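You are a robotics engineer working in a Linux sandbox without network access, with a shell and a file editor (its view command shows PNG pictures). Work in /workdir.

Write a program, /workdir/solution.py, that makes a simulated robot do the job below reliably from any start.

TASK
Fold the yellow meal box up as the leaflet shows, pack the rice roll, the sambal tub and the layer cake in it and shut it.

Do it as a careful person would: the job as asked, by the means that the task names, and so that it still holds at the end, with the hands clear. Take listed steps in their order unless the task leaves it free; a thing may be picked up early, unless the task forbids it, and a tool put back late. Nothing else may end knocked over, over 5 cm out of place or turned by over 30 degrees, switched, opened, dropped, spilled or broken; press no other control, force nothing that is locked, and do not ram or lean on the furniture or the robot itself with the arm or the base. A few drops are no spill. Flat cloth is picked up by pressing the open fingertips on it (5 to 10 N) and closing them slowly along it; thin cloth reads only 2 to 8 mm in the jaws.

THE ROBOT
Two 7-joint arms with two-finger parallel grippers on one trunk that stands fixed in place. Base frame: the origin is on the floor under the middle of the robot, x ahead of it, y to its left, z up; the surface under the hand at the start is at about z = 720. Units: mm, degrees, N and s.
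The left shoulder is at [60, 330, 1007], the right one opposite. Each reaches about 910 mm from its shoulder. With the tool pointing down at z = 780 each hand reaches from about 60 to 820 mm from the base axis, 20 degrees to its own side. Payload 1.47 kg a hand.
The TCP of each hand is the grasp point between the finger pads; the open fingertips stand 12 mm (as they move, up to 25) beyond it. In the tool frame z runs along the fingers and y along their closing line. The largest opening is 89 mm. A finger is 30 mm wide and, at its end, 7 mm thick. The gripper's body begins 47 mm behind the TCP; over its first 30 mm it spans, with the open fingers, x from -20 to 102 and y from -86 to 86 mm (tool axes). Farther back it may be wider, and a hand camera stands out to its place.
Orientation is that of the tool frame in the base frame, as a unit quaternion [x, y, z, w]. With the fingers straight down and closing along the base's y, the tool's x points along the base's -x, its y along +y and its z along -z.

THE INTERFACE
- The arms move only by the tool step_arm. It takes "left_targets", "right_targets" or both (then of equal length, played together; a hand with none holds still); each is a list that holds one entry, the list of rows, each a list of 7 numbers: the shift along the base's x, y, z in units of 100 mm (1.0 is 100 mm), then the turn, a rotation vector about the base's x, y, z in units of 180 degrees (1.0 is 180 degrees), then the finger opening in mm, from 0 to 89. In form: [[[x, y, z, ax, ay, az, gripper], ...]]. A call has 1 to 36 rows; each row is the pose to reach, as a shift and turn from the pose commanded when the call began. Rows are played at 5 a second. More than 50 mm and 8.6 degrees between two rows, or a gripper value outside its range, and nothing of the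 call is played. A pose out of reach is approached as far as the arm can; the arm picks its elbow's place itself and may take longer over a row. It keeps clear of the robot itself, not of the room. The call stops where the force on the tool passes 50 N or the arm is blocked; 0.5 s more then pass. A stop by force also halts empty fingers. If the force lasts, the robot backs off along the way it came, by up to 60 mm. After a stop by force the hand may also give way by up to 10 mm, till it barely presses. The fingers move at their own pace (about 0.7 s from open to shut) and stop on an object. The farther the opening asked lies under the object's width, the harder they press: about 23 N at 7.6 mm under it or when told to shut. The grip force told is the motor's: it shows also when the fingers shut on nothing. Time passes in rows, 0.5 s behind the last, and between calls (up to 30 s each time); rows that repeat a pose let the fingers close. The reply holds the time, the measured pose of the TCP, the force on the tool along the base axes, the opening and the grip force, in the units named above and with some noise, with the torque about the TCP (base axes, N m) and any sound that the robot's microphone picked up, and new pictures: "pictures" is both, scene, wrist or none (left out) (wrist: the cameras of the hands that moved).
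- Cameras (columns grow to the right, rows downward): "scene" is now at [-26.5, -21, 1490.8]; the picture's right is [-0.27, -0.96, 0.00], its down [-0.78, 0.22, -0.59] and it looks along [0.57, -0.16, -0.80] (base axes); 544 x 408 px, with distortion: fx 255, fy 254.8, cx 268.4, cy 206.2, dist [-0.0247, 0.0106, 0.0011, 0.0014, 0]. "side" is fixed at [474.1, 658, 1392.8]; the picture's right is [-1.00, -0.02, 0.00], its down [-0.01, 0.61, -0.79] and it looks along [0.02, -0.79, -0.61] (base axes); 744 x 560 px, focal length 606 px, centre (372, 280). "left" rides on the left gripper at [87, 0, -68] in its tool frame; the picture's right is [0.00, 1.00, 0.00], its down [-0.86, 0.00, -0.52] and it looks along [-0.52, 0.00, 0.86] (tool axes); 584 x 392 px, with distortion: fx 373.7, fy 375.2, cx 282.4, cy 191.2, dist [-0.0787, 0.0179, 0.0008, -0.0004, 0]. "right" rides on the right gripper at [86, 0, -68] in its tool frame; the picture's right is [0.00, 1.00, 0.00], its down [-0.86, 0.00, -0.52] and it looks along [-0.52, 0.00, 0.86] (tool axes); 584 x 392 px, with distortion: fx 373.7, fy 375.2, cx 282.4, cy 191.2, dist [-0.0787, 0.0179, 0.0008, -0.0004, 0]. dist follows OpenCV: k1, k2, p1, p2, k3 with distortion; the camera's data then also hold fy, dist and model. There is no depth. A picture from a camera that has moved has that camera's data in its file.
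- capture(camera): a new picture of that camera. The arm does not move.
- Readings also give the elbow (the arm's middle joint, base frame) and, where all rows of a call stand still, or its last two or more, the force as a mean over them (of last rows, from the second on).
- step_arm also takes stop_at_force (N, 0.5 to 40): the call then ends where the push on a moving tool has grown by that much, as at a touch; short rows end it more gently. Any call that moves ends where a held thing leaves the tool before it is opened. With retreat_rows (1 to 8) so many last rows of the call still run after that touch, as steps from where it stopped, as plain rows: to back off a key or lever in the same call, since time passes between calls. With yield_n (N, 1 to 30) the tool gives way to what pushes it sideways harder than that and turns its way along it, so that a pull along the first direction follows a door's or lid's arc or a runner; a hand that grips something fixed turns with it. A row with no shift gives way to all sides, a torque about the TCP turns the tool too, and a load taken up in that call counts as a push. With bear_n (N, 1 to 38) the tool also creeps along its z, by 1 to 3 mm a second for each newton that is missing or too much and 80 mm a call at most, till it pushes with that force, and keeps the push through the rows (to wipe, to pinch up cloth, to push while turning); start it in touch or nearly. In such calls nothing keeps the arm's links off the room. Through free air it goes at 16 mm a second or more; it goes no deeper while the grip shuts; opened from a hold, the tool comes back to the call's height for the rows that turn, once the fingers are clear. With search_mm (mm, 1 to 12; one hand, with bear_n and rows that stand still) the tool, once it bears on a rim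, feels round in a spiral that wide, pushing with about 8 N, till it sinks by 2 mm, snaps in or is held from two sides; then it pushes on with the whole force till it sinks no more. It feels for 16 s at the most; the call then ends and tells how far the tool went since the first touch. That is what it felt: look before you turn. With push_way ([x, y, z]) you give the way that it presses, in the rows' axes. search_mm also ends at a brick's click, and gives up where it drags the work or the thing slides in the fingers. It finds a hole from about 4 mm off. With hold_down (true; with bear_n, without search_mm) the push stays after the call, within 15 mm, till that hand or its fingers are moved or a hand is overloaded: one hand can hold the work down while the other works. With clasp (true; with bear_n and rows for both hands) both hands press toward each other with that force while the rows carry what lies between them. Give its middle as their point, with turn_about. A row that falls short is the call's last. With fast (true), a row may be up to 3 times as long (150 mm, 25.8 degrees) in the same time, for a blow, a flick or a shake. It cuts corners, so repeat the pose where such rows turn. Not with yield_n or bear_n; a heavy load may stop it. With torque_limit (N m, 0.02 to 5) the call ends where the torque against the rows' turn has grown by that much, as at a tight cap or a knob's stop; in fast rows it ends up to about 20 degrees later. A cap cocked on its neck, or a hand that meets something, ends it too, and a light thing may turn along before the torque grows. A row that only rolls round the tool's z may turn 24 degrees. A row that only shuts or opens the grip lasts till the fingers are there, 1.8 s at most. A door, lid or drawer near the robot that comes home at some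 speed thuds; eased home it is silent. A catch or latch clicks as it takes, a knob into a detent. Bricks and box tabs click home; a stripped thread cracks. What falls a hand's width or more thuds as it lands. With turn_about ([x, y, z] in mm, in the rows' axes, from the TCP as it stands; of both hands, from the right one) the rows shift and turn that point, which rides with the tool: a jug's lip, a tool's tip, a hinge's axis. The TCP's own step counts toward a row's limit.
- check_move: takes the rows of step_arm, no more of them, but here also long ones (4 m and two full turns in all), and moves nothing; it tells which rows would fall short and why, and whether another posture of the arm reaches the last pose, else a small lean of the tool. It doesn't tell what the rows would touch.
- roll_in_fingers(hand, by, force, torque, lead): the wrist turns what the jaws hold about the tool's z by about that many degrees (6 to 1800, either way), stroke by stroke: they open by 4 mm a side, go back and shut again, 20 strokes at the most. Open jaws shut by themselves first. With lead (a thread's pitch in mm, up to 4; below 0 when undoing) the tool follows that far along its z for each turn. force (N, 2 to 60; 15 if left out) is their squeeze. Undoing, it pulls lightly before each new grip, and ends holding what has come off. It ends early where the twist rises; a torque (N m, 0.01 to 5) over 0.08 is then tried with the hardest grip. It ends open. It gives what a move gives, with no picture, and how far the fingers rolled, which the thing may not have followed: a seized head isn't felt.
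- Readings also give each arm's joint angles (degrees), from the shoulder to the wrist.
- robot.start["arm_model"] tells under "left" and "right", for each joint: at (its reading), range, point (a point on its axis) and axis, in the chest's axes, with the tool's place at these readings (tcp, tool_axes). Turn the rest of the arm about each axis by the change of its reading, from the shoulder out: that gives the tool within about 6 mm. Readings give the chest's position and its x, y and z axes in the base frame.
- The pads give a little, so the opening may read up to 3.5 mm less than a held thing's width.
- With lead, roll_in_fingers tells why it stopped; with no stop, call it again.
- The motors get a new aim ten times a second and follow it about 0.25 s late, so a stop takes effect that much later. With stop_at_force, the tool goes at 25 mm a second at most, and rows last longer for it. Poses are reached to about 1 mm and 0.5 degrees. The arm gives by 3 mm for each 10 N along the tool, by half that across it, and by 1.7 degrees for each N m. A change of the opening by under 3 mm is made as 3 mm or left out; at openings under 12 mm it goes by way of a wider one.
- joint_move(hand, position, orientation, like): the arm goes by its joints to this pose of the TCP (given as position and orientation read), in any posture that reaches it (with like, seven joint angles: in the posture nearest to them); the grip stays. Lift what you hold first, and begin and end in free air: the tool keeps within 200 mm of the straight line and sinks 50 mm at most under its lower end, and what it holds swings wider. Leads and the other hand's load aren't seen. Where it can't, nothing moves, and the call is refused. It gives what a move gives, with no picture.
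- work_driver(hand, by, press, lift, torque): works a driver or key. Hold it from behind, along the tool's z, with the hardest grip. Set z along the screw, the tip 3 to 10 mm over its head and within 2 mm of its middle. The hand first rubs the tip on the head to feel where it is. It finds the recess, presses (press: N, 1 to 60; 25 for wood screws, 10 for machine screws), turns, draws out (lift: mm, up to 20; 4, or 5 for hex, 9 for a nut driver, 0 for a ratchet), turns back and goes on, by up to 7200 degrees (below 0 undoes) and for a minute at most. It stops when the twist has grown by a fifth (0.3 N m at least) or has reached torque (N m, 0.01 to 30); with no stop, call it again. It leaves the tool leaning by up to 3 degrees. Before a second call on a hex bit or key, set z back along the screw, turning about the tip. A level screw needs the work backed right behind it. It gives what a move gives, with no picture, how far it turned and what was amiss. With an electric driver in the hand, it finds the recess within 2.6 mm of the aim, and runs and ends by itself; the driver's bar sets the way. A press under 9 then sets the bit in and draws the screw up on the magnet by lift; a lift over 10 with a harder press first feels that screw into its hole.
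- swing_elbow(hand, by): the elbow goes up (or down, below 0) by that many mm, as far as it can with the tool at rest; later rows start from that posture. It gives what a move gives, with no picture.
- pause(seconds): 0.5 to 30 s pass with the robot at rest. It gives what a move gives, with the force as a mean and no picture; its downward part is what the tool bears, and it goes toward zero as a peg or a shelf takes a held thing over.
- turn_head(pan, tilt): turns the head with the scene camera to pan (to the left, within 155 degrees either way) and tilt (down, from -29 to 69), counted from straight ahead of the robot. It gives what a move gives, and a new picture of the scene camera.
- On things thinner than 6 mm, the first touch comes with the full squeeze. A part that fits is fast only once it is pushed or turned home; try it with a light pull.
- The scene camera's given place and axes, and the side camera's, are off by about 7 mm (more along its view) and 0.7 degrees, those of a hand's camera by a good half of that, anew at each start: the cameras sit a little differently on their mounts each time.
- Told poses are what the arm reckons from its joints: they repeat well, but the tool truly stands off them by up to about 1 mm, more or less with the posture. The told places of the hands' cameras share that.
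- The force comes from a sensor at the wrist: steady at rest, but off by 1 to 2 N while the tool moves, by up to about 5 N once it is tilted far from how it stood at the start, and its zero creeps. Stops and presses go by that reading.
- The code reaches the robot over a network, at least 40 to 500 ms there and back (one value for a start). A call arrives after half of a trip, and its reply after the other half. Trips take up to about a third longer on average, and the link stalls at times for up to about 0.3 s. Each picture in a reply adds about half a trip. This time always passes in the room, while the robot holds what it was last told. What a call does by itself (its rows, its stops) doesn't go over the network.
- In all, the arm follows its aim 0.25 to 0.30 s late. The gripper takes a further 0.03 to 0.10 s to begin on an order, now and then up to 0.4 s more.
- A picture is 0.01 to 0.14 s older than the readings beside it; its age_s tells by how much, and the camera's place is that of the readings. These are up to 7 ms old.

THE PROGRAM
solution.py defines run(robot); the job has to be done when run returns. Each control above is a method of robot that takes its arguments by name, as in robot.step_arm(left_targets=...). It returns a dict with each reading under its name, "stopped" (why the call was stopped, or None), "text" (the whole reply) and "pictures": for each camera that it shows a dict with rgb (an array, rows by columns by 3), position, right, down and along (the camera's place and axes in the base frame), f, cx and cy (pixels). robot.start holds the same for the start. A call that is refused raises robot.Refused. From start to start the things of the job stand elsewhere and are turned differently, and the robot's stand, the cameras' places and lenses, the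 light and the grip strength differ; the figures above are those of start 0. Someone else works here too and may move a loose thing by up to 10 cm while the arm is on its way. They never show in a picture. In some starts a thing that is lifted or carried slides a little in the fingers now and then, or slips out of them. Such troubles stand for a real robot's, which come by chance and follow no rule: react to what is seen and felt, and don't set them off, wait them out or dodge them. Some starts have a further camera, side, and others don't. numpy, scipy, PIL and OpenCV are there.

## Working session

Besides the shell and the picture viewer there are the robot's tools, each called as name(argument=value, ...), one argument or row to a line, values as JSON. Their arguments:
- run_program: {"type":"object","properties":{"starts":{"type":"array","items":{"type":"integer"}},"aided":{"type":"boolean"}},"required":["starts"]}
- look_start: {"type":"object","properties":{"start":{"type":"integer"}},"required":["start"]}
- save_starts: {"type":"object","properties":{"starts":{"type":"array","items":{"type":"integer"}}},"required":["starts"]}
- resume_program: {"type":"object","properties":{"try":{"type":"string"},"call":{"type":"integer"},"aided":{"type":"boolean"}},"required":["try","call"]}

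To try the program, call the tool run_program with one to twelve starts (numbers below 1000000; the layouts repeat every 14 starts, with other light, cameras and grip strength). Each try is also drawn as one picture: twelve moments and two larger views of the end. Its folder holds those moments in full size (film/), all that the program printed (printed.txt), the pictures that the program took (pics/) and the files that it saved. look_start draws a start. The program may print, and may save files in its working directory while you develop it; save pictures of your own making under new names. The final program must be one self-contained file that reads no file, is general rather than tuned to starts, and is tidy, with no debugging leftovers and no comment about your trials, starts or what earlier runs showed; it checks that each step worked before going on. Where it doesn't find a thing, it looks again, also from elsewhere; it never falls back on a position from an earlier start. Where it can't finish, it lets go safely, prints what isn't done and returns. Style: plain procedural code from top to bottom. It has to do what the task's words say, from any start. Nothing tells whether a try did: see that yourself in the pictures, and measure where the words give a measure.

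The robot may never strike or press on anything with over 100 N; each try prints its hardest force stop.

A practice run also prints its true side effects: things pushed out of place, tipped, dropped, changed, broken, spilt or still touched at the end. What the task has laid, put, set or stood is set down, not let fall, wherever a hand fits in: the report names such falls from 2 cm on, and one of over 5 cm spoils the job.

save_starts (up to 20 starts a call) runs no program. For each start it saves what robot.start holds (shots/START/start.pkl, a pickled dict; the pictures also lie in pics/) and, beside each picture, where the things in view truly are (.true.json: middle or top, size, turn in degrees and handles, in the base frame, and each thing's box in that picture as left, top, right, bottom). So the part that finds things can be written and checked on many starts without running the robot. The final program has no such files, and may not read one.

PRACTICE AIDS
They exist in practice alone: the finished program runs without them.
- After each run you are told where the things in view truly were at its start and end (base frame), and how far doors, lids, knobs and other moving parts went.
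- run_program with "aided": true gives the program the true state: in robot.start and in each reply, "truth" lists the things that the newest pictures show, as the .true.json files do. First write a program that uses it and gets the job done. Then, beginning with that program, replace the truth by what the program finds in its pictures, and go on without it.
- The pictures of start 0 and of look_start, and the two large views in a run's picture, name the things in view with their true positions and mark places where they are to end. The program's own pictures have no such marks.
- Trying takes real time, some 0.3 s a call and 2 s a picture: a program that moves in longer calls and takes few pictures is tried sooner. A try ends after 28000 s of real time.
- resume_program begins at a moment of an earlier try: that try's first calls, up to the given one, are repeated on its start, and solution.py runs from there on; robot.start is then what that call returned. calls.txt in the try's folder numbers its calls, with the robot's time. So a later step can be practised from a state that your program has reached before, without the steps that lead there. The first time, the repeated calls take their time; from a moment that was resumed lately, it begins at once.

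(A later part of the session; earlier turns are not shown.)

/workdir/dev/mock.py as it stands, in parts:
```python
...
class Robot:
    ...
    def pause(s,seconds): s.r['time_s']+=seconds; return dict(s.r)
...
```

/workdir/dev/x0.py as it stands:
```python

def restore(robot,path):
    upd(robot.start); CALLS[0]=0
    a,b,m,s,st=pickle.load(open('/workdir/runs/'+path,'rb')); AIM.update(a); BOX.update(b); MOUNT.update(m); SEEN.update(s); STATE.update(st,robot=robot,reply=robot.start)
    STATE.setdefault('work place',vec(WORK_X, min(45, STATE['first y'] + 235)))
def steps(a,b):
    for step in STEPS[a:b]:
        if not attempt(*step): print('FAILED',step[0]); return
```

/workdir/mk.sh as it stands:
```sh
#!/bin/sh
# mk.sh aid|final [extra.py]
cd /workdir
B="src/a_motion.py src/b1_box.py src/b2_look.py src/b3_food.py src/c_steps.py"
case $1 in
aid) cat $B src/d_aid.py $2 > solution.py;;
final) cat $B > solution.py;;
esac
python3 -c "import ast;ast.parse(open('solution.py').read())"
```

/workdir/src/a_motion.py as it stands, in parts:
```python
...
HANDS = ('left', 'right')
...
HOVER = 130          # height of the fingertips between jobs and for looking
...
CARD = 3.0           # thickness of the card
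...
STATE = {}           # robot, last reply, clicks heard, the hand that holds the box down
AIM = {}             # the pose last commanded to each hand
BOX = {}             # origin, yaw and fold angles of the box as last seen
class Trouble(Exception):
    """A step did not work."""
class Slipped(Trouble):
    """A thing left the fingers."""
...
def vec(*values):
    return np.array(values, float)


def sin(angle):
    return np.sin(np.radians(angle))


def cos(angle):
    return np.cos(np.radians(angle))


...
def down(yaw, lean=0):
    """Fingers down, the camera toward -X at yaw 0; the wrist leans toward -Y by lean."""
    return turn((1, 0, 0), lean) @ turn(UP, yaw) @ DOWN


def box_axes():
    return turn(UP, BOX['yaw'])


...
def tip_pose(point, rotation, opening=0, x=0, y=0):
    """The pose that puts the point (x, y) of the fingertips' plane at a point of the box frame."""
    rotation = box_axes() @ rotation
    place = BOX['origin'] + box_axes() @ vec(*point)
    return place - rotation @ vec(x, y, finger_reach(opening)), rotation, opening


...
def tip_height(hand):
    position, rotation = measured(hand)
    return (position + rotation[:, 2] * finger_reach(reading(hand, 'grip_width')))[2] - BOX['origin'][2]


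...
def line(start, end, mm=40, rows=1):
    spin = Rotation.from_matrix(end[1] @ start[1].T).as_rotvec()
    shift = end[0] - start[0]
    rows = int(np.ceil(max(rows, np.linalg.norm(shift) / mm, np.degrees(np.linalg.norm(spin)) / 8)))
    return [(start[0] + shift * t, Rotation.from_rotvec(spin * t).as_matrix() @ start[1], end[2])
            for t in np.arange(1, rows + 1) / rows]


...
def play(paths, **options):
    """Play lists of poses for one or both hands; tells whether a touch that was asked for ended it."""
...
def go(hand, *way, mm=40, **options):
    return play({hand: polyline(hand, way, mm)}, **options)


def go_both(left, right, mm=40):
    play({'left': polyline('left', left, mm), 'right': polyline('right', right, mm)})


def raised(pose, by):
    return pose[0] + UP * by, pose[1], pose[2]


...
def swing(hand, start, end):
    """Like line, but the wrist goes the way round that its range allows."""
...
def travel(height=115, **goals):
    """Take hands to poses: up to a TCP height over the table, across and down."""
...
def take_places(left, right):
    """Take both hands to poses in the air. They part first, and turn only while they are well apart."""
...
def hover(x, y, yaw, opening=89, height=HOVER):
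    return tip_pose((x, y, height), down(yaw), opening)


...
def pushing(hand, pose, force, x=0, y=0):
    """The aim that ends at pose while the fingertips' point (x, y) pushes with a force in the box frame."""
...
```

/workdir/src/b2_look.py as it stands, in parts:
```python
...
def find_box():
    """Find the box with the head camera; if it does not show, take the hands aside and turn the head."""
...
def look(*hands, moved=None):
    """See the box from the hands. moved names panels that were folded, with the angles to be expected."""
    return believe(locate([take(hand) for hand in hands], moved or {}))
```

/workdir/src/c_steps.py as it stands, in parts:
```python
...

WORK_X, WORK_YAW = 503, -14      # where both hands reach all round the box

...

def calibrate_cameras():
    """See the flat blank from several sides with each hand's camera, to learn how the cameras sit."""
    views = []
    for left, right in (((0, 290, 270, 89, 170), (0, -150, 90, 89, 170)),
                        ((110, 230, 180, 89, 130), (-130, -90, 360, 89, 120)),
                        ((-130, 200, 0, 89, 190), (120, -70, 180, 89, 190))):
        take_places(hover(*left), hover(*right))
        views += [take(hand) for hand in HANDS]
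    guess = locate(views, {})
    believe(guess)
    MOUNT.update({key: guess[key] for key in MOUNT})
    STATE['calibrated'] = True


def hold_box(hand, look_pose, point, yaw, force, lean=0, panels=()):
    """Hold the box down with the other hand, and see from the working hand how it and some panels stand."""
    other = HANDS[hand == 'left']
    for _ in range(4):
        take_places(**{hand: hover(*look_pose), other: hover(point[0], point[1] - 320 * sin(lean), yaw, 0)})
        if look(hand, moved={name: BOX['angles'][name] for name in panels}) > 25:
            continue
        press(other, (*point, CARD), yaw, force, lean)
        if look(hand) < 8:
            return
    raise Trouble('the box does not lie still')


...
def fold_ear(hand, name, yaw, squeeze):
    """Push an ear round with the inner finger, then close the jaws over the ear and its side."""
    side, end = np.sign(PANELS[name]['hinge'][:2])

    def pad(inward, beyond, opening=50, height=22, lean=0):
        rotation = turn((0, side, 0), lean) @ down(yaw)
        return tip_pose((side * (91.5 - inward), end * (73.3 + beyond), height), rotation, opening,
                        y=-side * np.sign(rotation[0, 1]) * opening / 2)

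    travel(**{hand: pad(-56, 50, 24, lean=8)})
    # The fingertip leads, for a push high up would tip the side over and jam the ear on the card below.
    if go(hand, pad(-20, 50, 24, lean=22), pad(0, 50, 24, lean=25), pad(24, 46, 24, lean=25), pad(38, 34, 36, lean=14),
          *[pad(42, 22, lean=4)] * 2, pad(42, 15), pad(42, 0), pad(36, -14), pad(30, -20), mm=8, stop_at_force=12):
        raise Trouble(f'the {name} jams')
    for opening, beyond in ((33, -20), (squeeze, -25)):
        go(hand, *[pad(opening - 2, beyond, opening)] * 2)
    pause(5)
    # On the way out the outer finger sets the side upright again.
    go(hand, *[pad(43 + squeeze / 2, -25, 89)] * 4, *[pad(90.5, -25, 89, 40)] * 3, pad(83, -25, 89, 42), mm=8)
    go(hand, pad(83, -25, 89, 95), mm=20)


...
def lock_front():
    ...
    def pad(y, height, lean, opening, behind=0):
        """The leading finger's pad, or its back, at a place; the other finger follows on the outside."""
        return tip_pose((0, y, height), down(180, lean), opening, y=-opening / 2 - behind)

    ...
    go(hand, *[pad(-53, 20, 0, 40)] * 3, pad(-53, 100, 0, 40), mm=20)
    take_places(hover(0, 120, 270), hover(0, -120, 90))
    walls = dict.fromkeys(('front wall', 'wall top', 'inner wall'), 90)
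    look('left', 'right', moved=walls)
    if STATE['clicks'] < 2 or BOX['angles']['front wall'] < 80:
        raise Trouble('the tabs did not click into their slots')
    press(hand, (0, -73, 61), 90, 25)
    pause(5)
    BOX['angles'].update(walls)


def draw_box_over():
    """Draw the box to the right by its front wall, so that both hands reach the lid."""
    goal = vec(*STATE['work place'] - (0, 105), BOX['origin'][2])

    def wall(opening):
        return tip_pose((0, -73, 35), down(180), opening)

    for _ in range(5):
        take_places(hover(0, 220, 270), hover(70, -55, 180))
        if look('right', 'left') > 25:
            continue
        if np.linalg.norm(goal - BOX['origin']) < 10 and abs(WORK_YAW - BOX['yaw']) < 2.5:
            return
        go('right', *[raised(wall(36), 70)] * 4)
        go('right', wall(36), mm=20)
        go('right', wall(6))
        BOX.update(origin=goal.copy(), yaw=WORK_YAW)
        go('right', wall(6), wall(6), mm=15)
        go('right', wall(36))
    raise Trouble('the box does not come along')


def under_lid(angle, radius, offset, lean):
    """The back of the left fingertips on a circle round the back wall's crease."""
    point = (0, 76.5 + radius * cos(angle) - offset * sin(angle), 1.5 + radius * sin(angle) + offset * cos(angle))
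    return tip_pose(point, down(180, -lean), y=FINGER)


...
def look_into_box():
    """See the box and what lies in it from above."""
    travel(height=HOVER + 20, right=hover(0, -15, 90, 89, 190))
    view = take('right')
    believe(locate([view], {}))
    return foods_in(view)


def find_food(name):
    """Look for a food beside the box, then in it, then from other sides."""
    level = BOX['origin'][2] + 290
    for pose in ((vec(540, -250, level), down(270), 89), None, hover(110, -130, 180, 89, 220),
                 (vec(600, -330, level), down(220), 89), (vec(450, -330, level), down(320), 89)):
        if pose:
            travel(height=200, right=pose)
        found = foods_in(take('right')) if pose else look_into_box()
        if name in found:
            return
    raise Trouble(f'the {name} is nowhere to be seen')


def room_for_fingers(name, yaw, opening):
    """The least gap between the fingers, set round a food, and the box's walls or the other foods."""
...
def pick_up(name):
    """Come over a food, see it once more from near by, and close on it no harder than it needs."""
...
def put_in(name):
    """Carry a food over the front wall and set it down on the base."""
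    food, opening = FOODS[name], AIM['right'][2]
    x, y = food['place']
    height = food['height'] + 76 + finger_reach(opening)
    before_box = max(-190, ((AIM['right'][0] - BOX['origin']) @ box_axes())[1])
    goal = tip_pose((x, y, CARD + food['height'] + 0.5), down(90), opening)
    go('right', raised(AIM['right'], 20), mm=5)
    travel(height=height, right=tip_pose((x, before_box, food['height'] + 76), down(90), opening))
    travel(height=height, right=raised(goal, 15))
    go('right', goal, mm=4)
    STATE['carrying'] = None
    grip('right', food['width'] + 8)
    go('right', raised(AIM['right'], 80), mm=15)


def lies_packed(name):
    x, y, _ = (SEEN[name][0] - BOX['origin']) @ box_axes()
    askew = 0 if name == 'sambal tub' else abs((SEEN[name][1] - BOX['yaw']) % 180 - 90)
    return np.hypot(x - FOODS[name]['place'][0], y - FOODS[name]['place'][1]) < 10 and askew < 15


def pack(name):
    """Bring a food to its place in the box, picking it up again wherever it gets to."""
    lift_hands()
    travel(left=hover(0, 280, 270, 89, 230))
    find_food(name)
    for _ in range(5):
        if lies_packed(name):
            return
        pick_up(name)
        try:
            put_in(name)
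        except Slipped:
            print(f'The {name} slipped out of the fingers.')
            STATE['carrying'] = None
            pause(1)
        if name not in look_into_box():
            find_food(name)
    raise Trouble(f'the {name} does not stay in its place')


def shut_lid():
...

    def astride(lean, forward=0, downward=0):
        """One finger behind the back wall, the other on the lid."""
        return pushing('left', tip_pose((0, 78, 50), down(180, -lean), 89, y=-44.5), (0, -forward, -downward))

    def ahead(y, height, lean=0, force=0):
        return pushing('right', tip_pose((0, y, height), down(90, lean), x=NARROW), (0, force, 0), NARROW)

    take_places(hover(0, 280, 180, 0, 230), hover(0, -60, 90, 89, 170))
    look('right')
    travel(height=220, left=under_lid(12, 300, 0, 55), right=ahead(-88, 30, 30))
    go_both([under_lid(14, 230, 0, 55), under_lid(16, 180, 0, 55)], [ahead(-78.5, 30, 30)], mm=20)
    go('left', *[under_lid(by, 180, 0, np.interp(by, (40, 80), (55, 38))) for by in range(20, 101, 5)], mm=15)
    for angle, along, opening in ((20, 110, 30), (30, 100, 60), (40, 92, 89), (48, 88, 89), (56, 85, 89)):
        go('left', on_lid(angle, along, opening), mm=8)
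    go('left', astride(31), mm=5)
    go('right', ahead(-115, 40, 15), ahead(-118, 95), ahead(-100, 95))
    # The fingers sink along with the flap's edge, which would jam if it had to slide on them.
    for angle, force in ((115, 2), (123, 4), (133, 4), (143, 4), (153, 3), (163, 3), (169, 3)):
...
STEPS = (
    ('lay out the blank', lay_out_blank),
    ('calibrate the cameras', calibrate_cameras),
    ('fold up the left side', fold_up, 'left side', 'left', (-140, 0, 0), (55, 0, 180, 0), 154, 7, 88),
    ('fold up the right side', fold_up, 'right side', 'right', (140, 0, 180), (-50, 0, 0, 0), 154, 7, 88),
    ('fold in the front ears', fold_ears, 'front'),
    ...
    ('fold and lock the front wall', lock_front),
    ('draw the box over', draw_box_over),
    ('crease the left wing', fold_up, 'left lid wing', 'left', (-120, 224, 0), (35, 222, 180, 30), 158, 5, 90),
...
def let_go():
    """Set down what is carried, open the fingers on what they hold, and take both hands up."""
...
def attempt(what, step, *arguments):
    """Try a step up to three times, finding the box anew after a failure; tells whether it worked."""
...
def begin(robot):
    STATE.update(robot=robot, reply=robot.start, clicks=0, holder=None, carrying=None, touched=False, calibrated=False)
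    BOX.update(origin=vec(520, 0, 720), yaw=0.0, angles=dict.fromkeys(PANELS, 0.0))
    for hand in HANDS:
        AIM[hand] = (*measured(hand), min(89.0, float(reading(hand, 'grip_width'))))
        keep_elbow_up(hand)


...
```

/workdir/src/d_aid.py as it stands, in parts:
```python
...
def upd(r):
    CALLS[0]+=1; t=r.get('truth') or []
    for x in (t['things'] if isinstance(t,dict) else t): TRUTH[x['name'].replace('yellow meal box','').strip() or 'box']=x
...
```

```bash
cd /workdir; python3 - <<'E'
s=open('src/c_steps.py').read()
# ---- placing the box
a=s.index("WORK_X, WORK_YAW ="); b=s.index("def calibrate_cameras")
s=s[:a]+'''WORK_YAW = -14


def work_place():
    """Where both hands reach all round the box: first round its base, then, farther right, round its lid."""
    return vec(503, min(45, STATE['first y'] + 235) - 105 * STATE['locked'], BOX['origin'][2])


def astray(slack=1.0):
    return np.linalg.norm(work_place() - BOX['origin']) > 10 * slack or abs(WORK_YAW - BOX['yaw']) > 2.5 * slack


def drag_spots():
    """Two places on the blank's middle line, as far apart as they can be while they stay well on the table."""
    def safe(along):
        places = (origin[:2] + along * vec(-sin(yaw), cos(yaw))
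                  for origin, yaw in ((BOX['origin'], BOX['yaw']), (work_place(), WORK_YAW)))
        return all(410 < x < 690 and y < STATE['first y'] + 380 for x, y in places)

    return {'left': next(filter(safe, (300, 250, 215, 185, 150)), 105),
            'right': next(filter(safe, (-170, -105, -50)), -20)}


def slide_blank():
    """Slide the blank to its work place with two fingertips, which also tell the table's height."""
    def tips(height):
        return {hand: tip_pose((0, spots[hand], height), down(yaw - BOX['yaw']))
                for hand, yaw in zip(HANDS, (255, 75))}

    def pressed():
        return {hand: pushing(hand, pose, (0, 0, -10)) for hand, pose in tips(CARD).items()}

    for _ in range(10):
        spots = drag_spots()
        take_places(**tips(HOVER + 40))
        if look('right', 'left') > 25:
            continue
        if STATE['touched'] and not astray():
            return
        if not STATE['touched']:
            go('right', tips(25)['right'])
            if not go('right', tips(-20)['right'], mm=5, stop_at_force=4):
                raise Trouble('the fingers feel no table under the blank')
            BOX['origin'][2] += tip_height('right') - CARD
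        origin, yaw = BOX['origin'].copy(), BOX['yaw']
        shift, spin = work_place() - origin, (WORK_YAW - yaw + 180) % 360 - 180
        go_both(*([pose] for pose in tips(12).values()))
        go_both(*([pose] * 2 for pose in pressed().values()), mm=5)
        origin[2] += np.mean([tip_height(hand) for hand in HANDS]) - CARD
        STATE['touched'] = True
        paths = {hand: [] for hand in HANDS}
        # The fingertips creep a little on the card, so they go a little farther than it has to.
        for share in np.linspace(0, 1.1, int(max(np.linalg.norm(shift) / 15, abs(spin) / 4)) + 3):
            BOX.update(origin=origin + shift * share, yaw=yaw + spin * share)
            for hand, pose in pressed().items():
                paths[hand].append(pose)
        play(paths, stop_at_force=25)
        BOX.update(origin=origin + shift, yaw=yaw + spin)
        go_both(*([raised(AIM[hand], 25)] for hand in HANDS))
    raise Trouble('the blank does not come to its place')


def draw_box():
    """Draw the box to its work place by its locked front wall."""
    def wall(opening):
        return tip_pose((0, -73, 38), down(180), opening)

    for _ in range(6):
        take_places(hover(0, 200, 270, 89, 210), hover(70, -55, 180))
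        if look('right', 'left') > 25:
            continue
        if not astray():
            return
        go('right', *[raised(wall(36), 70)] * 4)
        if go('right', wall(36), mm=20, stop_at_force=5):
            raise Trouble('the fingers do not get round the front wall')
        go('right', wall(6))
        BOX.update(origin=work_place(), yaw=WORK_YAW)
        go('right', wall(6), wall(6), mm=15)
        go('right', wall(36))
    raise Trouble('the box does not come along')


def keep_in_place():
    if astray(2.2):
        (draw_box if STATE['locked'] else slide_blank)()


def lay_out_blank():
    find_box()
    STATE.setdefault('first y', BOX['origin'][1])
    slide_blank()


'''+s[b:]
a=s.index("def draw_box_over"); b=s.index("def under_lid")
s=s[:a]+s[b:]
s=s.replace("('draw the box over', draw_box_over)","('draw the box over', draw_box)")
s=s.replace('''    for _ in range(4):
        take_places(**{hand: hover(*look_pose), other''','''    for _ in range(5):
        keep_in_place()
        take_places(**{hand: hover(*look_pose), other''')
s=s.replace("for name in panels}) > 25:","for name in panels}) > 25 or astray(2.2):")
s=s.replace('''    BOX['angles'].update(walls)
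''','''    BOX['angles'].update(walls)
    STATE['locked'] = True
''')
s=s.replace("clicks=0, holder=None, carrying=None, touched=False, calibrated=False)","clicks=0, holder=None, carrying=None,\n                 touched=False, calibrated=False, locked=False)")
s=s.replace('''    views = []
    for left''','''    views = []
    keep_in_place()
    for left''')
# ---- ears
a=s.index("    travel(**{hand: pad(-56, 50, 24, lean=8)})"); b=s.index("    for opening, beyond in ((33, -20)")
s=s[:a]+'''    # A push high up tips the side over and may jam the ear on the card below it,
    # so the fingertip leads where the arm has the reach for that.
    lean, start = 25 * (side < 0), pad(-56, 50, 24)
    travel(**{hand: start})
    if go(hand, *(pad(inward, 50, 24, lean=lean) for inward in (-20, 0)), pad(24, 45, 24, lean=lean),
          pad(37, 32, 36, lean=lean / 2), *[pad(42, 22)] * 2, pad(42, 0), pad(36, -14), pad(30, -20),
          mm=8, stop_at_force=12):
        go(hand, start, mm=15)
        raise Trouble(f'the {name} jams')
'''+s[b:]
# ---- pack
a=s.index("    find_food(name)\n    for _ in range(5):"); b=s.index("    raise Trouble(f'the {name} does not stay in its place')")
s=s[:a]+'''    find_food(name)
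    for _ in range(5):
        pick_up(name)
        try:
            put_in(name)
        except Slipped:
            print(f'The {name} slipped out of the fingers.')
            STATE['carrying'] = None
            pause(1)
        else:
            if name in look_into_box() and lies_packed(name):
                return
        find_food(name)
'''+s[b:]
s=s.replace('''    take_places(hover(0, 280, 180, 0, 230), hover(0, -60, 90, 89, 170))
    look('right')
''','''    for _ in range(3):
        keep_in_place()
        take_places(hover(0, 280, 180, 0, 230), hover(0, -60, 90, 89, 170))
        if look('right') < 25 and not astray(2.2):
            break
''')
open('src/c_steps.py','w').write(s)
E
sed -i "/work place/d" dev/x0.py; sed -i "s/STATE.update(st,robot=robot,reply=robot.start)/STATE.update(st,robot=robot,reply=robot.start); STATE.setdefault('locked',BOX['angles']['inner wall']>80)/" dev/x0.py; ./mk.sh aid; python3 dev/mock.py | tail -3; cat dev/mock.py
```

```text
The box is folded, packed and shut.
calls 294 time 694.499999999999
"""dry run of solution.py against a mock robot (row limits, Python errors)"""
import pickle,os,tempfile,numpy as np,sys
from scipy.spatial.transform import Rotation as Ro
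src=open('/workdir/solution.py').read(); start=pickle.load(open('/workdir/shots/2/start.pkl','rb')); os.chdir(tempfile.mkdtemp())
G={'__name__':'x'}; exec(compile(src,'solution.py','exec'),G)
class Robot:
    class Refused(Exception): pass
    def __init__(s):
        s.start=start; s.r={k:v for k,v in start.items()}; s.r.update(text='heard: click, click',stopped=None,time_s=0); s.n=0
        for h in('left','right'): s.r[h+'_ft_force']=[0,0,30]; s.r[h+'_grip_force']=3
    def step_arm(s,left_targets=None,right_targets=None,**o):
        s.n+=1; rep=dict(s.r)
        for h,t in(('left',left_targets),('right',right_targets)):
            if t is None: continue
            rows=np.array(t[0]); assert 1<=len(rows)<=36; last=np.zeros(7)
            for r in rows:
                a=np.degrees((Ro.from_rotvec(r[3:6]*np.pi)*Ro.from_rotvec(last[3:6]*np.pi).inv()).magnitude())
                assert np.linalg.norm(r[:3]-last[:3])<=.5 and a<=8.6 and 0<=r[6]<=89,(r,last,a); last=r
            s.r[h+'_position']=np.array(G['AIM'][h][0])+last[:3]*100; s.r[h+'_orientation']=(Ro.from_rotvec(last[3:6]*np.pi)*Ro.from_matrix(G['AIM'][h][1])).as_quat(); s.r[h+'_grip_width']=last[6]
        s.r['time_s']+=len(rows)/5+.7; rep=dict(s.r)
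        if 'stop_at_force' in o and not G['STATE']['touched']: rep['stopped']='touch'; s.r['right_position'][2]=745
        f=sys._getframe(1); names=[]
        while f: names.append(f.f_code.co_name); f=f.f_back
        if 'crack' in names and len(rows)>=5 and not(left_targets and right_targets):
            fr=sys._getframe(1)
            while fr.f_code.co_name!='crack': fr=fr.f_back
            if 'floor' in fr.f_locals: rep[fr.f_locals['hand']+'_ft_force']=G['box_axes']()@fr.f_locals['outward']*10
        if 'put_in' in names: n=G['STATE']['carrying']; n and FOOD.update({n:(G['BOX']['origin']+G['box_axes']()@np.array([*G['FOODS'][n]['place'],3]),G['BOX']['yaw']+90)})
        return rep
    def pause(s,seconds): s.r['time_s']+=seconds; return dict(s.r)
    def swing_elbow(s,**k): return dict(s.r)
    def turn_head(s,**k): return dict(s.r)
    def capture(s,camera): return {'pictures':start['pictures']}
FOOD={'rice roll':(np.array([458.,-441,723]),91),'sambal tub':(np.array([533.,-439,723]),91),'layer cake':(np.array([607.,-437,723]),91)}
G['locate']=lambda views,moved:{**G['belief'](),**{k:(v) for k,v in moved.items()}}
def foods_in(view): G['SEEN'].update(FOOD); return FOOD
G['foods_in']=foods_in
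r=Robot(); G['run'](r); print('calls',r.n,'time',r.r['time_s'])
```

```bash
cd /workdir; python3 - <<'E'
s=open('src/c_steps.py').read()
a=s.index("    goal = tip_pose((x, y, CARD + food['height'] + 0.5)"); b=s.index("    travel(height=height, right=raised(goal, 15))")
s=s[:a]+'''    go('right', raised(AIM['right'], 20), mm=5)
    travel(height=height, right=tip_pose((x, before_box, food['height'] + 76), down(90), opening))
    look('left', moved={'back wall': BOX['angles']['back wall']})
    goal = tip_pose((x, y, CARD + food['height'] + 0.5), down(90), opening)
'''+s[b:]
s=s.replace("travel(left=hover(0, 280, 270, 89, 230))","travel(left=hover(0, 220, 270, 89, 230))")
open('src/c_steps.py','w').write(s)
E
cat > dev/x3.py <<'E'

# dev: shove the box by ~9 cm before some steps, and drop each food once
RNG=[None]
def shove():
    global work_place, WORK_YAW
    a=RNG[0].uniform(0,360); d=vec(70*cos(a)+10,90*sin(a)*(0.5 if STATE['locked'] else 1),0); keep=copy.deepcopy(BOX); wp,wy=work_place,WORK_YAW
    work_place=lambda: wp()+d; WORK_YAW=wy+RNG[0].uniform(-12,12); print('shove',np.round(d),round(WORK_YAW-wy))
    try: (draw_box if STATE['locked'] else slide_blank)()
    except Trouble as e: print('shove trouble',e); let_go()
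    work_place,WORK_YAW=wp,wy; BOX.update(origin=keep['origin'],yaw=keep['yaw'])
_travel=travel; DROPPED={}
def travel(height=115,**goals):
    name=STATE['carrying']
    if name and DROPPED.setdefault(name,RNG[0].integers(0,2))>=0:
        DROPPED[name]-=1
        if DROPPED[name]<0:
            level=BOX['origin'][2]+height; start,end=(raised(p,max(0,level-p[0][2])) for p in (AIM['right'],goals['right']))
            path=line(AIM['right'],start)+swing('right',start,end); k=RNG[0].integers(1,len(path)+1)
            path=path[:k]+[(p[0],p[1],p[2]+12) for p in (path+path[-1:]*2)[k:k+2]]
            play({'right':path}); print('drop',name,np.round((AIM['right'][0]-BOX['origin'])@box_axes())); raise Slipped('dev')
    _travel(height,**goals)
def run(robot):
    upd(robot.start); CALLS[0]=0; begin(robot); RNG[0]=np.random.default_rng(int(abs(robot.start['left_position'][0])*10))
    at={RNG[0].choice([3,4,5,6]),RNG[0].choice([9,10,11]),RNG[0].choice([13,14,15])}
    for n,step in enumerate(STEPS):
        if n in at: print('before',step[0]); shove()
        if not attempt(*step): print('FAILED',step[0]); return
    print('done')
E
./mk.sh aid; python3 dev/mock.py | tail -3
```

```text
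The box is folded, packed and shut.
calls 294 time 694.499999999999
```

run_program(
  starts=[16,23,27,19],
  aided=true,
)

```text
start 16: the program ran to its end; ended at 878 s after 418 calls; force stops 0; side effects: none; picture: runs/058_start16/film.png
truly, at the start (base frame, mm): yellow meal box middle [517.0, -142.0, 721.0], turned -12.0 degrees; rice roll middle [458.0, -441.0, 738.0], turned 91.0 degrees; yellow meal box inside top [517.0, -141.0, 723.0], turned -12.0 degrees; sambal tub middle [533.0, -439.0, 738.0], turned 91.0 degrees; layer cake middle [607.0, -437.0, 738.0], turned 91.0 degrees; yellow meal box left back ear middle [421.0, -16.0, 721.0], turned to 0.0 degrees (shut 90.0, open 0.0); yellow meal box left side middle [399.0, -117.0, 721.0], turned to -0.0 degrees (shut 90.0, open 0.0); yellow meal box inner wall middle [481.0, -308.0, 721.0], turned to -0.0 degrees (shut 90.0, open 0.0); serving tray middle [533.0, -439.0, 725.0], turned 91.0 degrees; yellow meal box back wall middle [539.0, -39.0, 721.0], turned to -0.0 degrees (shut 90.0, open 0.0); yellow meal box left front ear middle [377.0, -217.0, 721.0], turned to -0.0 degrees (shut 90.0, open 0.0); yellow meal box left lid wing middle [455.0, 86.0, 721.0], turned to 0.0 degrees (shut 90.0, open 0.0); yellow meal box wall top middle [487.0, -277.0, 721.0], turned to -0.0 degrees (shut 90.0, open 0.0); yellow meal box front wall middle [494.0, -246.0, 721.0], turned to -0.0 degrees (shut 90.0, open 0.0); yellow meal box lid middle [561.0, 59.0, 721.0], turned to 0.0 degrees (shut 90.0, open 0.0); yellow meal box right back ear middle [656.0, -68.0, 721.0], turned to 0.0 degrees (shut 90.0, open 0.0)
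truly, at the end (base frame, mm): yellow meal box middle [502.0, -62.0, 721.0], turned -14.0 degrees; rice roll middle [471.0, -51.0, 737.0], turned -103.0 degrees; yellow meal box inside top [502.0, -61.0, 723.0], turned -14.0 degrees; sambal tub middle [542.0, -34.0, 737.0], turned 18.0 degrees; layer cake middle [528.0, -92.0, 737.0], turned -103.0 degrees; yellow meal box right lid wing middle [584.0, -79.0, 758.0], turned to 97.0 degrees (shut 90.0, open 0.0); yellow meal box right side middle [590.0, -84.0, 751.0], turned to 91.2 degrees (shut 90.0, open 0.0); yellow meal box right front ear middle [544.0, -148.0, 750.0], turned to 89.6 degrees (shut 90.0, open 0.0); yellow meal box lid middle [503.0, -55.0, 780.0], turned to 91.7 degrees (shut 90.0, open 0.0); yellow meal box right back ear middle [579.0, -6.0, 750.0], turned to 91.1 degrees (shut 90.0, open 0.0); yellow meal box wall top middle [484.0, -134.0, 780.0], turned to 90.1 degrees (shut 90.0, open 0.0); yellow meal box lid flap middle [486.0, -126.0, 756.0], turned to 88.0 degrees (shut 90.0, open 0.0); yellow meal box inner wall middle [485.0, -130.0, 751.0], turned to 89.1 degrees (shut 90.0, open 0.0); yellow meal box front wall middle [483.0, -137.0, 751.0], turned to 89.5 degrees (shut 90.0, open 0.0); yellow meal box back wall middle [520.0, 13.0, 751.0], turned to 87.9 degrees (shut 90.0, open 0.0); yellow meal box left back ear middle [459.0, 23.0, 750.0], turned to 90.8 degrees (shut 90.0, open 0.0)
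truly, parts that move: yellow meal box left back ear turns from 90 (shut) to 0 (open) degrees: 0 at the start, -49.7 to 156.2 on the way, 90.8 at the end; yellow meal box left side turns from 90 (shut) to 0 (open) degrees: -0 at the start, -0 to 152.3 on the way, 90.4 at the end; yellow meal box inner wall turns from 90 (shut) to 0 (open) degrees: -0 at the start, -0 to 108.9 on the way, 89.1 at the end; yellow meal box back wall turns from 90 (shut) to 0 (open) degrees: -0 at the start, -0.2 to 90.5 on the way, 87.9 at the end; yellow meal box left front ear turns from 90 (shut) to 0 (open) degrees: -0 at the start, -49.7 to 155.6 on the way, 89.6 at the end; yellow meal box left lid wing turns from 90 (shut) to 0 (open) degrees: 0 at the start, 0 to 159.8 on the way, 93.8 at the end; yellow meal box wall top turns from 90 (shut) to 0 (open) degrees: -0 at the start, -0 to 98.2 on the way, 90.1 at the end; yellow meal box front wall turns from 90 (shut) to 0 (open) degrees: -0 at the start, -0.4 to 90.5 on the way, 89.5 at the end
Trying to pack the layer cake: the fingers met something over the layer cake
The box is folded, packed and shut.

start 23: the program ran to its end; ended at 19 s after 19 calls; force stops 0; side effects: none; picture: runs/058_start23/film.png
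truly, at the start (base frame, mm): yellow meal box middle [620.0, 26.0, 721.0], turned -22.0 degrees; rice roll middle [662.0, -292.0, 738.0], turned -7.0 degrees; yellow meal box inside top [621.0, 28.0, 723.0], turned -22.0 degrees; sambal tub middle [653.0, -367.0, 738.0], turned -7.0 degrees; layer cake middle [644.0, -441.0, 738.0], turned -7.0 degrees; yellow meal box left side middle [508.0, 71.0, 721.0], turned to -0.0 degrees (shut 90.0, open 0.0); yellow meal box left front ear middle [470.0, -24.0, 721.0], turned to -0.0 degrees (shut 90.0, open 0.0); yellow meal box front wall middle [581.0, -72.0, 721.0], turned to -0.0 degrees (shut 90.0, open 0.0); yellow meal box left back ear middle [546.0, 166.0, 721.0], turned to 0.0 degrees (shut 90.0, open 0.0); yellow meal box wall top middle [569.0, -102.0, 721.0], turned to -0.0 degrees (shut 90.0, open 0.0); yellow meal box back wall middle [660.0, 125.0, 721.0], turned to -0.0 degrees (shut 90.0, open 0.0); yellow meal box inner wall middle [557.0, -132.0, 721.0], turned to -0.0 degrees (shut 90.0, open 0.0); serving tray middle [653.0, -367.0, 725.0], turned -7.0 degrees; yellow meal box right side middle [732.0, -18.0, 721.0], turned to -0.0 degrees (shut 90.0, open 0.0); yellow meal box right front ear middle [694.0, -114.0, 721.0], turned to -0.0 degrees (shut 90.0, open 0.0); yellow meal box left lid wing middle [597.0, 261.0, 721.0], turned to 0.0 degrees (shut 90.0, open 0.0)
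truly, at the end (base frame, mm): yellow meal box middle [620.0, 26.0, 721.0], turned -22.0 degrees; rice roll middle [662.0, -292.0, 738.0], turned -7.0 degrees; yellow meal box inside top [621.0, 28.0, 723.0], turned -22.0 degrees; sambal tub middle [653.0, -367.0, 738.0], turned -7.0 degrees; layer cake middle [644.0, -441.0, 738.0], turned -7.0 degrees; yellow meal box inner wall middle [557.0, -132.0, 721.0], turned to -0.0 degrees (shut 90.0, open 0.0); yellow meal box left back ear middle [546.0, 166.0, 721.0], turned to 0.0 degrees (shut 90.0, open 0.0); yellow meal box wall top middle [569.0, -102.0, 721.0], turned to -0.0 degrees (shut 90.0, open 0.0); yellow meal box left lid wing middle [597.0, 261.0, 721.0], turned to 0.0 degrees (shut 90.0, open 0.0); yellow meal box front wall middle [581.0, -72.0, 721.0], turned to -0.0 degrees (shut 90.0, open 0.0); yellow meal box back wall middle [660.0, 125.0, 721.0], turned to -0.0 degrees (shut 90.0, open 0.0); yellow meal box left side middle [508.0, 71.0, 721.0], turned to -0.0 degrees (shut 90.0, open 0.0); yellow meal box lid middle [697.0, 218.0, 721.0], turned to 0.0 degrees (shut 90.0, open 0.0); yellow meal box left front ear middle [470.0, -24.0, 721.0], turned to -0.0 degrees (shut 90.0, open 0.0); serving tray middle [653.0, -367.0, 725.0], turned -7.0 degrees; yellow meal box right front ear middle [694.0, -114.0, 721.0], turned to -0.0 degrees (shut 90.0, open 0.0)
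truly, parts that move: yellow meal box left side turns from 90 (shut) to 0 (open) degrees: -0 at the start, -0 to -0 on the way, -0 at the end; yellow meal box left front ear turns from 90 (shut) to 0 (open) degrees: -0 at the start, -0 to -0 on the way, -0 at the end; yellow meal box front wall turns from 90 (shut) to 0 (open) degrees: -0 at the start, -0 to -0 on the way, -0 at the end; yellow meal box left back ear turns from 90 (shut) to 0 (open) degrees: 0 at the start, 0 to 0 on the way, 0 at the end; yellow meal box wall top turns from 90 (shut) to 0 (open) degrees: -0 at the start, -0 to -0 on the way, -0 at the end; yellow meal box back wall turns from 90 (shut) to 0 (open) degrees: -0 at the start, -0 to -0 on the way, -0 at the end; yellow meal box inner wall turns from 90 (shut) to 0 (open) degrees: -0 at the start, -0 to -0 on the way, -0 at the end; yellow meal box right side turns from 90 (shut) to 0 (open) degrees: -0 at the start, -0 to -0 on the way, -0 at the end
Trying to lay out the blank: stopped in row 6 (right hand): the arm was blocked; the commanded pose is now the measured one
Trying to lay out the blank: stopped in row 3 (right hand): the arm was blocked; the commanded pose is now the measured one
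Trying to lay out the blank: stopped in row 3 (right hand): the arm was blocked (forearm on something outside); the commanded pose is now the measured one
Not done: lay out the blank, calibrate the cameras, fold up the left side, fold up the right side, fold in the front ears, fold in the back ears, fold and lock the front wall, draw the box over, crease the left wing, crease the right wing, crease the flap, raise the back wall, pack the rice roll, pack the sambal tub, pack the layer cake, shut the lid

start 27: the program ran to its end; ended at 877 s after 412 calls; force stops 0; side effects: none; picture: runs/058_start27/film.png
truly, at the start (base frame, mm): yellow meal box middle [466.0, -213.0, 721.0], turned 12.0 degrees; rice roll middle [574.0, -623.0, 738.0], turned -95.0 degrees; yellow meal box inside top [466.0, -211.0, 723.0], turned 12.0 degrees; sambal tub middle [499.0, -616.0, 738.0], turned -95.0 degrees; layer cake middle [424.0, -610.0, 738.0], turned -95.0 degrees; yellow meal box lid middle [425.0, -11.0, 721.0], turned to -0.0 degrees (shut 90.0, open 0.0); yellow meal box right lid wing middle [531.0, 14.0, 721.0], turned to 0.0 degrees (shut 90.0, open 0.0); yellow meal box back wall middle [445.0, -109.0, 721.0], turned to -0.0 degrees (shut 90.0, open 0.0); yellow meal box left front ear middle [369.0, -337.0, 721.0], turned to -0.0 degrees (shut 90.0, open 0.0); yellow meal box right back ear middle [564.0, -88.0, 721.0], turned to 0.0 degrees (shut 90.0, open 0.0); yellow meal box lid flap middle [406.0, 83.0, 721.0], turned to -0.0 degrees (shut 90.0, open 0.0); serving tray middle [499.0, -616.0, 725.0], turned -95.0 degrees; yellow meal box left lid wing middle [317.0, -29.0, 721.0], turned to 0.0 degrees (shut 90.0, open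 0.0); yellow meal box inner wall middle [500.0, -379.0, 721.0], turned to -0.0 degrees (shut 90.0, open 0.0); yellow meal box wall top middle [494.0, -348.0, 721.0], turned to -0.0 degrees (shut 90.0, open 0.0); yellow meal box left back ear middle [328.0, -136.0, 721.0], turned to 0.0 degrees (shut 90.0, open 0.0)
truly, at the end (base frame, mm): yellow meal box middle [503.0, -90.0, 721.0], turned -14.0 degrees; rice roll middle [471.0, -84.0, 737.0], turned 76.0 degrees; yellow meal box inside top [503.0, -89.0, 723.0], turned -14.0 degrees; sambal tub middle [544.0, -63.0, 737.0], turned -153.0 degrees; layer cake middle [529.0, -123.0, 737.0], turned 76.0 degrees; yellow meal box right lid wing middle [585.0, -106.0, 755.0], turned to 97.1 degrees (shut 90.0, open 0.0); yellow meal box right side middle [591.0, -112.0, 751.0], turned to 91.3 degrees (shut 90.0, open 0.0); yellow meal box right front ear middle [544.0, -176.0, 750.0], turned to 89.6 degrees (shut 90.0, open 0.0); yellow meal box lid middle [504.0, -83.0, 777.0], turned to 93.9 degrees (shut 90.0, open 0.0); yellow meal box right back ear middle [580.0, -35.0, 750.0], turned to 90.7 degrees (shut 90.0, open 0.0); yellow meal box wall top middle [485.0, -162.0, 780.0], turned to 89.3 degrees (shut 90.0, open 0.0); yellow meal box lid flap middle [487.0, -154.0, 750.0], turned to 86.0 degrees (shut 90.0, open 0.0); yellow meal box inner wall middle [486.0, -158.0, 751.0], turned to 90.0 degrees (shut 90.0, open 0.0); yellow meal box front wall middle [484.0, -165.0, 751.0], turned to 89.5 degrees (shut 90.0, open 0.0); yellow meal box back wall middle [521.0, -15.0, 751.0], turned to 88.0 degrees (shut 90.0, open 0.0); yellow meal box left back ear middle [461.0, -5.0, 750.0], turned to 91.0 degrees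 (shut 90.0, open 0.0)
truly, parts that move: yellow meal box lid turns from 90 (shut) to 0 (open) degrees: -0 at the start, -0.4 to 93.9 on the way, 93.9 at the end; yellow meal box right lid wing turns from 90 (shut) to 0 (open) degrees: 0 at the start, 0 to 165 on the way, 97.1 at the end; yellow meal box back wall turns from 90 (shut) to 0 (open) degrees: -0 at the start, -0.5 to 90.5 on the way, 88 at the end; yellow meal box left front ear turns from 90 (shut) to 0 (open) degrees: -0 at the start, -53.4 to 157.3 on the way, 89.6 at the end; yellow meal box right back ear turns from 90 (shut) to 0 (open) degrees: 0 at the start, -68 to 155.7 on the way, 90.7 at the end; yellow meal box lid flap turns from 90 (shut) to 0 (open) degrees: -0 at the start, -0 to 110.9 on the way, 86 at the end; yellow meal box left lid wing turns from 90 (shut) to 0 (open) degrees: 0 at the start, 0 to 158.8 on the way, 93.2 at the end; yellow meal box inner wall turns from 90 (shut) to 0 (open) degrees: -0 at the start, -0 to 109.1 on the way, 90 at the end
The box is folded, packed and shut.

start 19: the program ran to its end; ended at 881 s after 415 calls; force stops 0; side effects: none; picture: runs/058_start19/film.png
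truly, at the start (base frame, mm): yellow meal box middle [601.0, 39.0, 721.0], turned -6.0 degrees; rice roll middle [670.0, -350.0, 738.0], turned -116.0 degrees; yellow meal box inside top [602.0, 41.0, 723.0], turned -6.0 degrees; sambal tub middle [603.0, -317.0, 738.0], turned -116.0 degrees; layer cake middle [535.0, -284.0, 738.0], turned -116.0 degrees; yellow meal box left side middle [482.0, 52.0, 721.0], turned to -0.0 degrees (shut 90.0, open 0.0); yellow meal box left front ear middle [470.0, -50.0, 721.0], turned to -0.0 degrees (shut 90.0, open 0.0); yellow meal box left back ear middle [493.0, 154.0, 721.0], turned to 0.0 degrees (shut 90.0, open 0.0); serving tray middle [603.0, -317.0, 725.0], turned -116.0 degrees; yellow meal box front wall middle [590.0, -66.0, 721.0], turned to -0.0 degrees (shut 90.0, open 0.0); yellow meal box wall top middle [586.0, -98.0, 721.0], turned to -0.0 degrees (shut 90.0, open 0.0); yellow meal box back wall middle [613.0, 144.0, 721.0], turned to -0.0 degrees (shut 90.0, open 0.0); yellow meal box left lid wing middle [516.0, 259.0, 721.0], turned to 0.0 degrees (shut 90.0, open 0.0); yellow meal box inner wall middle [583.0, -130.0, 721.0], turned to 0.0 degrees (shut 90.0, open 0.0)
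truly, at the end (base frame, mm): yellow meal box middle [500.0, -64.0, 721.0], turned -14.0 degrees; rice roll middle [469.0, -59.0, 737.0], turned 76.0 degrees; yellow meal box inside top [501.0, -63.0, 723.0], turned -14.0 degrees; sambal tub middle [542.0, -36.0, 737.0], turned -165.0 degrees; layer cake middle [527.0, -97.0, 737.0], turned -104.0 degrees; yellow meal box right lid wing middle [583.0, -81.0, 755.0], turned to 97.2 degrees (shut 90.0, open 0.0); yellow meal box right side middle [588.0, -87.0, 751.0], turned to 91.2 degrees (shut 90.0, open 0.0); yellow meal box right front ear middle [541.0, -151.0, 750.0], turned to 89.6 degrees (shut 90.0, open 0.0); yellow meal box lid middle [502.0, -58.0, 777.0], turned to 93.7 degrees (shut 90.0, open 0.0); yellow meal box right back ear middle [578.0, -9.0, 750.0], turned to 91.6 degrees (shut 90.0, open 0.0); yellow meal box wall top middle [482.0, -136.0, 780.0], turned to 89.8 degrees (shut 90.0, open 0.0); yellow meal box lid flap middle [484.0, -127.0, 751.0], turned to 86.2 degrees (shut 90.0, open 0.0); yellow meal box inner wall middle [483.0, -132.0, 751.0], turned to 89.5 degrees (shut 90.0, open 0.0); yellow meal box front wall middle [481.0, -139.0, 751.0], turned to 89.5 degrees (shut 90.0, open 0.0); yellow meal box back wall middle [519.0, 11.0, 751.0], turned to 88.0 degrees (shut 90.0, open 0.0); yellow meal box left front ear middle [422.0, -120.0, 750.0], turned to 89.6 degrees (shut 90.0, open 0.0)
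truly, parts that move: yellow meal box left side turns from 90 (shut) to 0 (open) degrees: -0 at the start, -0 to 152.9 on the way, 90.8 at the end; yellow meal box left front ear turns from 90 (shut) to 0 (open) degrees: -0 at the start, -51.9 to 155.3 on the way, 89.6 at the end; yellow meal box left back ear turns from 90 (shut) to 0 (open) degrees: 0 at the start, -51.8 to 157.1 on the way, 91.3 at the end; yellow meal box front wall turns from 90 (shut) to 0 (open) degrees: -0 at the start, -0.3 to 90.5 on the way, 89.5 at the end; yellow meal box wall top turns from 90 (shut) to 0 (open) degrees: -0 at the start, -0 to 98.4 on the way, 89.8 at the end; yellow meal box back wall turns from 90 (shut) to 0 (open) degrees: -0 at the start, -0.2 to 90.5 on the way, 88 at the end; yellow meal box left lid wing turns from 90 (shut) to 0 (open) degrees: 0 at the start, 0 to 160.1 on the way, 94 at the end; yellow meal box inner wall turns from 90 (shut) to 0 (open) degrees: 0 at the start, 0 to 108.9 on the way, 89.5 at the end
The box is folded, packed and shut.
```

```bash
cd /workdir; cut -c1-250 runs/058_start23/trace.txt | sed 's/out of reach, approached as far as the arm can//'; sed 's/\.[0-9]//g; s/, /,/g' runs/058_start23/q.txt; cat runs/058_start23/calls.txt | head -8
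```

```text
1 1s keep_elbow_up<begin l[10,33,293]F[0,0,0]g89/0 r[-68,-285,278]F[0,0,0]g89/0  box=[100, 26, 1],-22.0,0 left hand : row 1 
2 2s keep_elbow_up<begin l[10,34,293]F[0,0,0]g89/0 r[-68,-285,278]F[0,0,0]g89/0  box=[100, 26, 1],-22.0,0 right hand : row 1 
== lay out the blank
4 4s lift_hands<take_places l[-86,-34,293]F[0,0,0]g89/0 r[-45,-359,278]F[0,0,0]g89/0  box=[1, -8, 1],-1.0,0  
5 6s take_places<slide_blank l[-149,128,294]F[0,0,0]g89/0 r[-45,-359,278]F[0,0,0]g89/0  box=[1, -8, 1],-1.0,0  
6 7s travel<take_places l[-131,133,269]F[0,0,0]g0/22 r[-28,-295,234]F[0,1,0]g0/22  box=[1, -8, 1],-1.0,0  stopped in row 6 (right hand): the arm was blocked; the commanded pose is now the measured
7 8s lift_hands<let_go l[-131,133,269]F[0,0,0]g0/22 r[-27,-296,234]F[0,0,0]g0/23  box=[1, -8, 1],-1.0,0  
== lay out the blank
10 10s lift_hands<take_places l[-131,134,269]F[0,0,0]g0/22 r[-28,-295,234]F[0,0,0]g0/22  box=[1, -8, 1],-1.0,0  
11 11s take_places<slide_blank l[-131,134,269]F[0,0,0]g0/22 r[-28,-295,234]F[0,0,0]g0/23  box=[1, -8, 1],-1.0,0  
12 12s travel<take_places l[-131,134,269]F[0,0,0]g0/22 r[-27,-294,233]F[1,0,0]g0/22  box=[1, -8, 1],-1.0,0  stopped in row 3 (right hand): the arm was blocked; the commanded pose is now the measured
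13 13s lift_hands<let_go l[-131,134,269]F[0,0,0]g0/23 r[-27,-294,233]F[1,0,0]g0/23  box=[1, -8, 1],-1.0,0  
== lay out the blank
16 15s lift_hands<take_places l[-131,134,269]F[0,0,0]g0/22 r[-27,-294,233]F[0,0,0]g0/23  box=[1, -8, 1],-1.0,0  
17 16s take_places<slide_blank l[-131,134,269]F[0,0,0]g0/22 r[-27,-294,233]F[1,0,0]g0/23  box=[1, -8, 1],-1.0,0  
18 18s travel<take_places l[-130,133,268]F[0,0,0]g0/22 r[-25,-293,231]F[0,0,0]g0/23  box=[1, -8, 1],-1.0,0  stopped in row 3 (right hand): the arm was blocked (forearm on something outside); the com
19 18s lift_hands<let_go l[-130,134,268]F[0,0,0]g0/22 r[-25,-293,232]F[1,0,0]g0/23  box=[1, -8, 1],-1.0,0  
1 [8,17,28,87,-8,77,-142] [185,286,1273] [47,-20,-35,125,-12,71,-162] [42,-395,1297]
2 [8,17,28,87,-8,77,-142] [185,286,1273] [26,-16,-18,126,-5,69,-168] [35,-361,1301]
4 [8,17,28,87,-8,77,-142] [185,286,1273] [27,-16,-18,126,-5,69,-168] [35,-361,1301]
5 [-6,1,21,105,-0,72,-165] [116,317,1299] [27,-16,-18,126,-5,69,-168] [35,-361,1301]
6 [-5,5,20,103,-2,71,-136] [138,319,1294] [91,-20,-71,120,-21,67,-176] [111,-415,1287]
7 [-5,5,20,103,-2,71,-136] [136,318,1294] [91,-20,-71,120,-21,67,-176] [111,-416,1287]
10 [-5,5,20,103,-2,71,-136] [136,318,1294] [91,-20,-71,120,-21,67,-176] [111,-416,1287]
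11 [-5,5,20,103,-2,71,-136] [136,318,1294] [91,-20,-71,120,-21,67,-176] [111,-416,1287]
12 [-5,5,20,103,-2,71,-136] [136,318,1294] [92,-20,-71,120,-21,68,-176] [113,-417,1287]
13 [-5,5,20,103,-2,71,-136] [136,318,1294] [92,-20,-71,120,-21,68,-176] [113,-417,1287]
16 [-5,5,20,103,-2,71,-136] [136,318,1294] [92,-20,-71,120,-21,68,-176] [113,-417,1287]
17 [-5,5,20,103,-2,71,-136] [136,318,1294] [92,-20,-71,120,-21,68,-176] [113,-417,1287]
18 [-5,5,20,103,-2,71,-135] [138,318,1294] [94,-21,-73,120,-22,67,-176] [117,-416,1286]
19 [-5,5,20,103,-2,71,-135] [137,319,1293] [94,-21,-73,120,-22,67,-176] [116,-417,1286]
1 1.0 s swing_elbow
2 2.3 s swing_elbow
3 2.5 s capture
4 3.8 s step_arm
5 5.5 s step_arm
6 7.4 s step_arm
7 8.3 s step_arm
8 8.5 s capture
```

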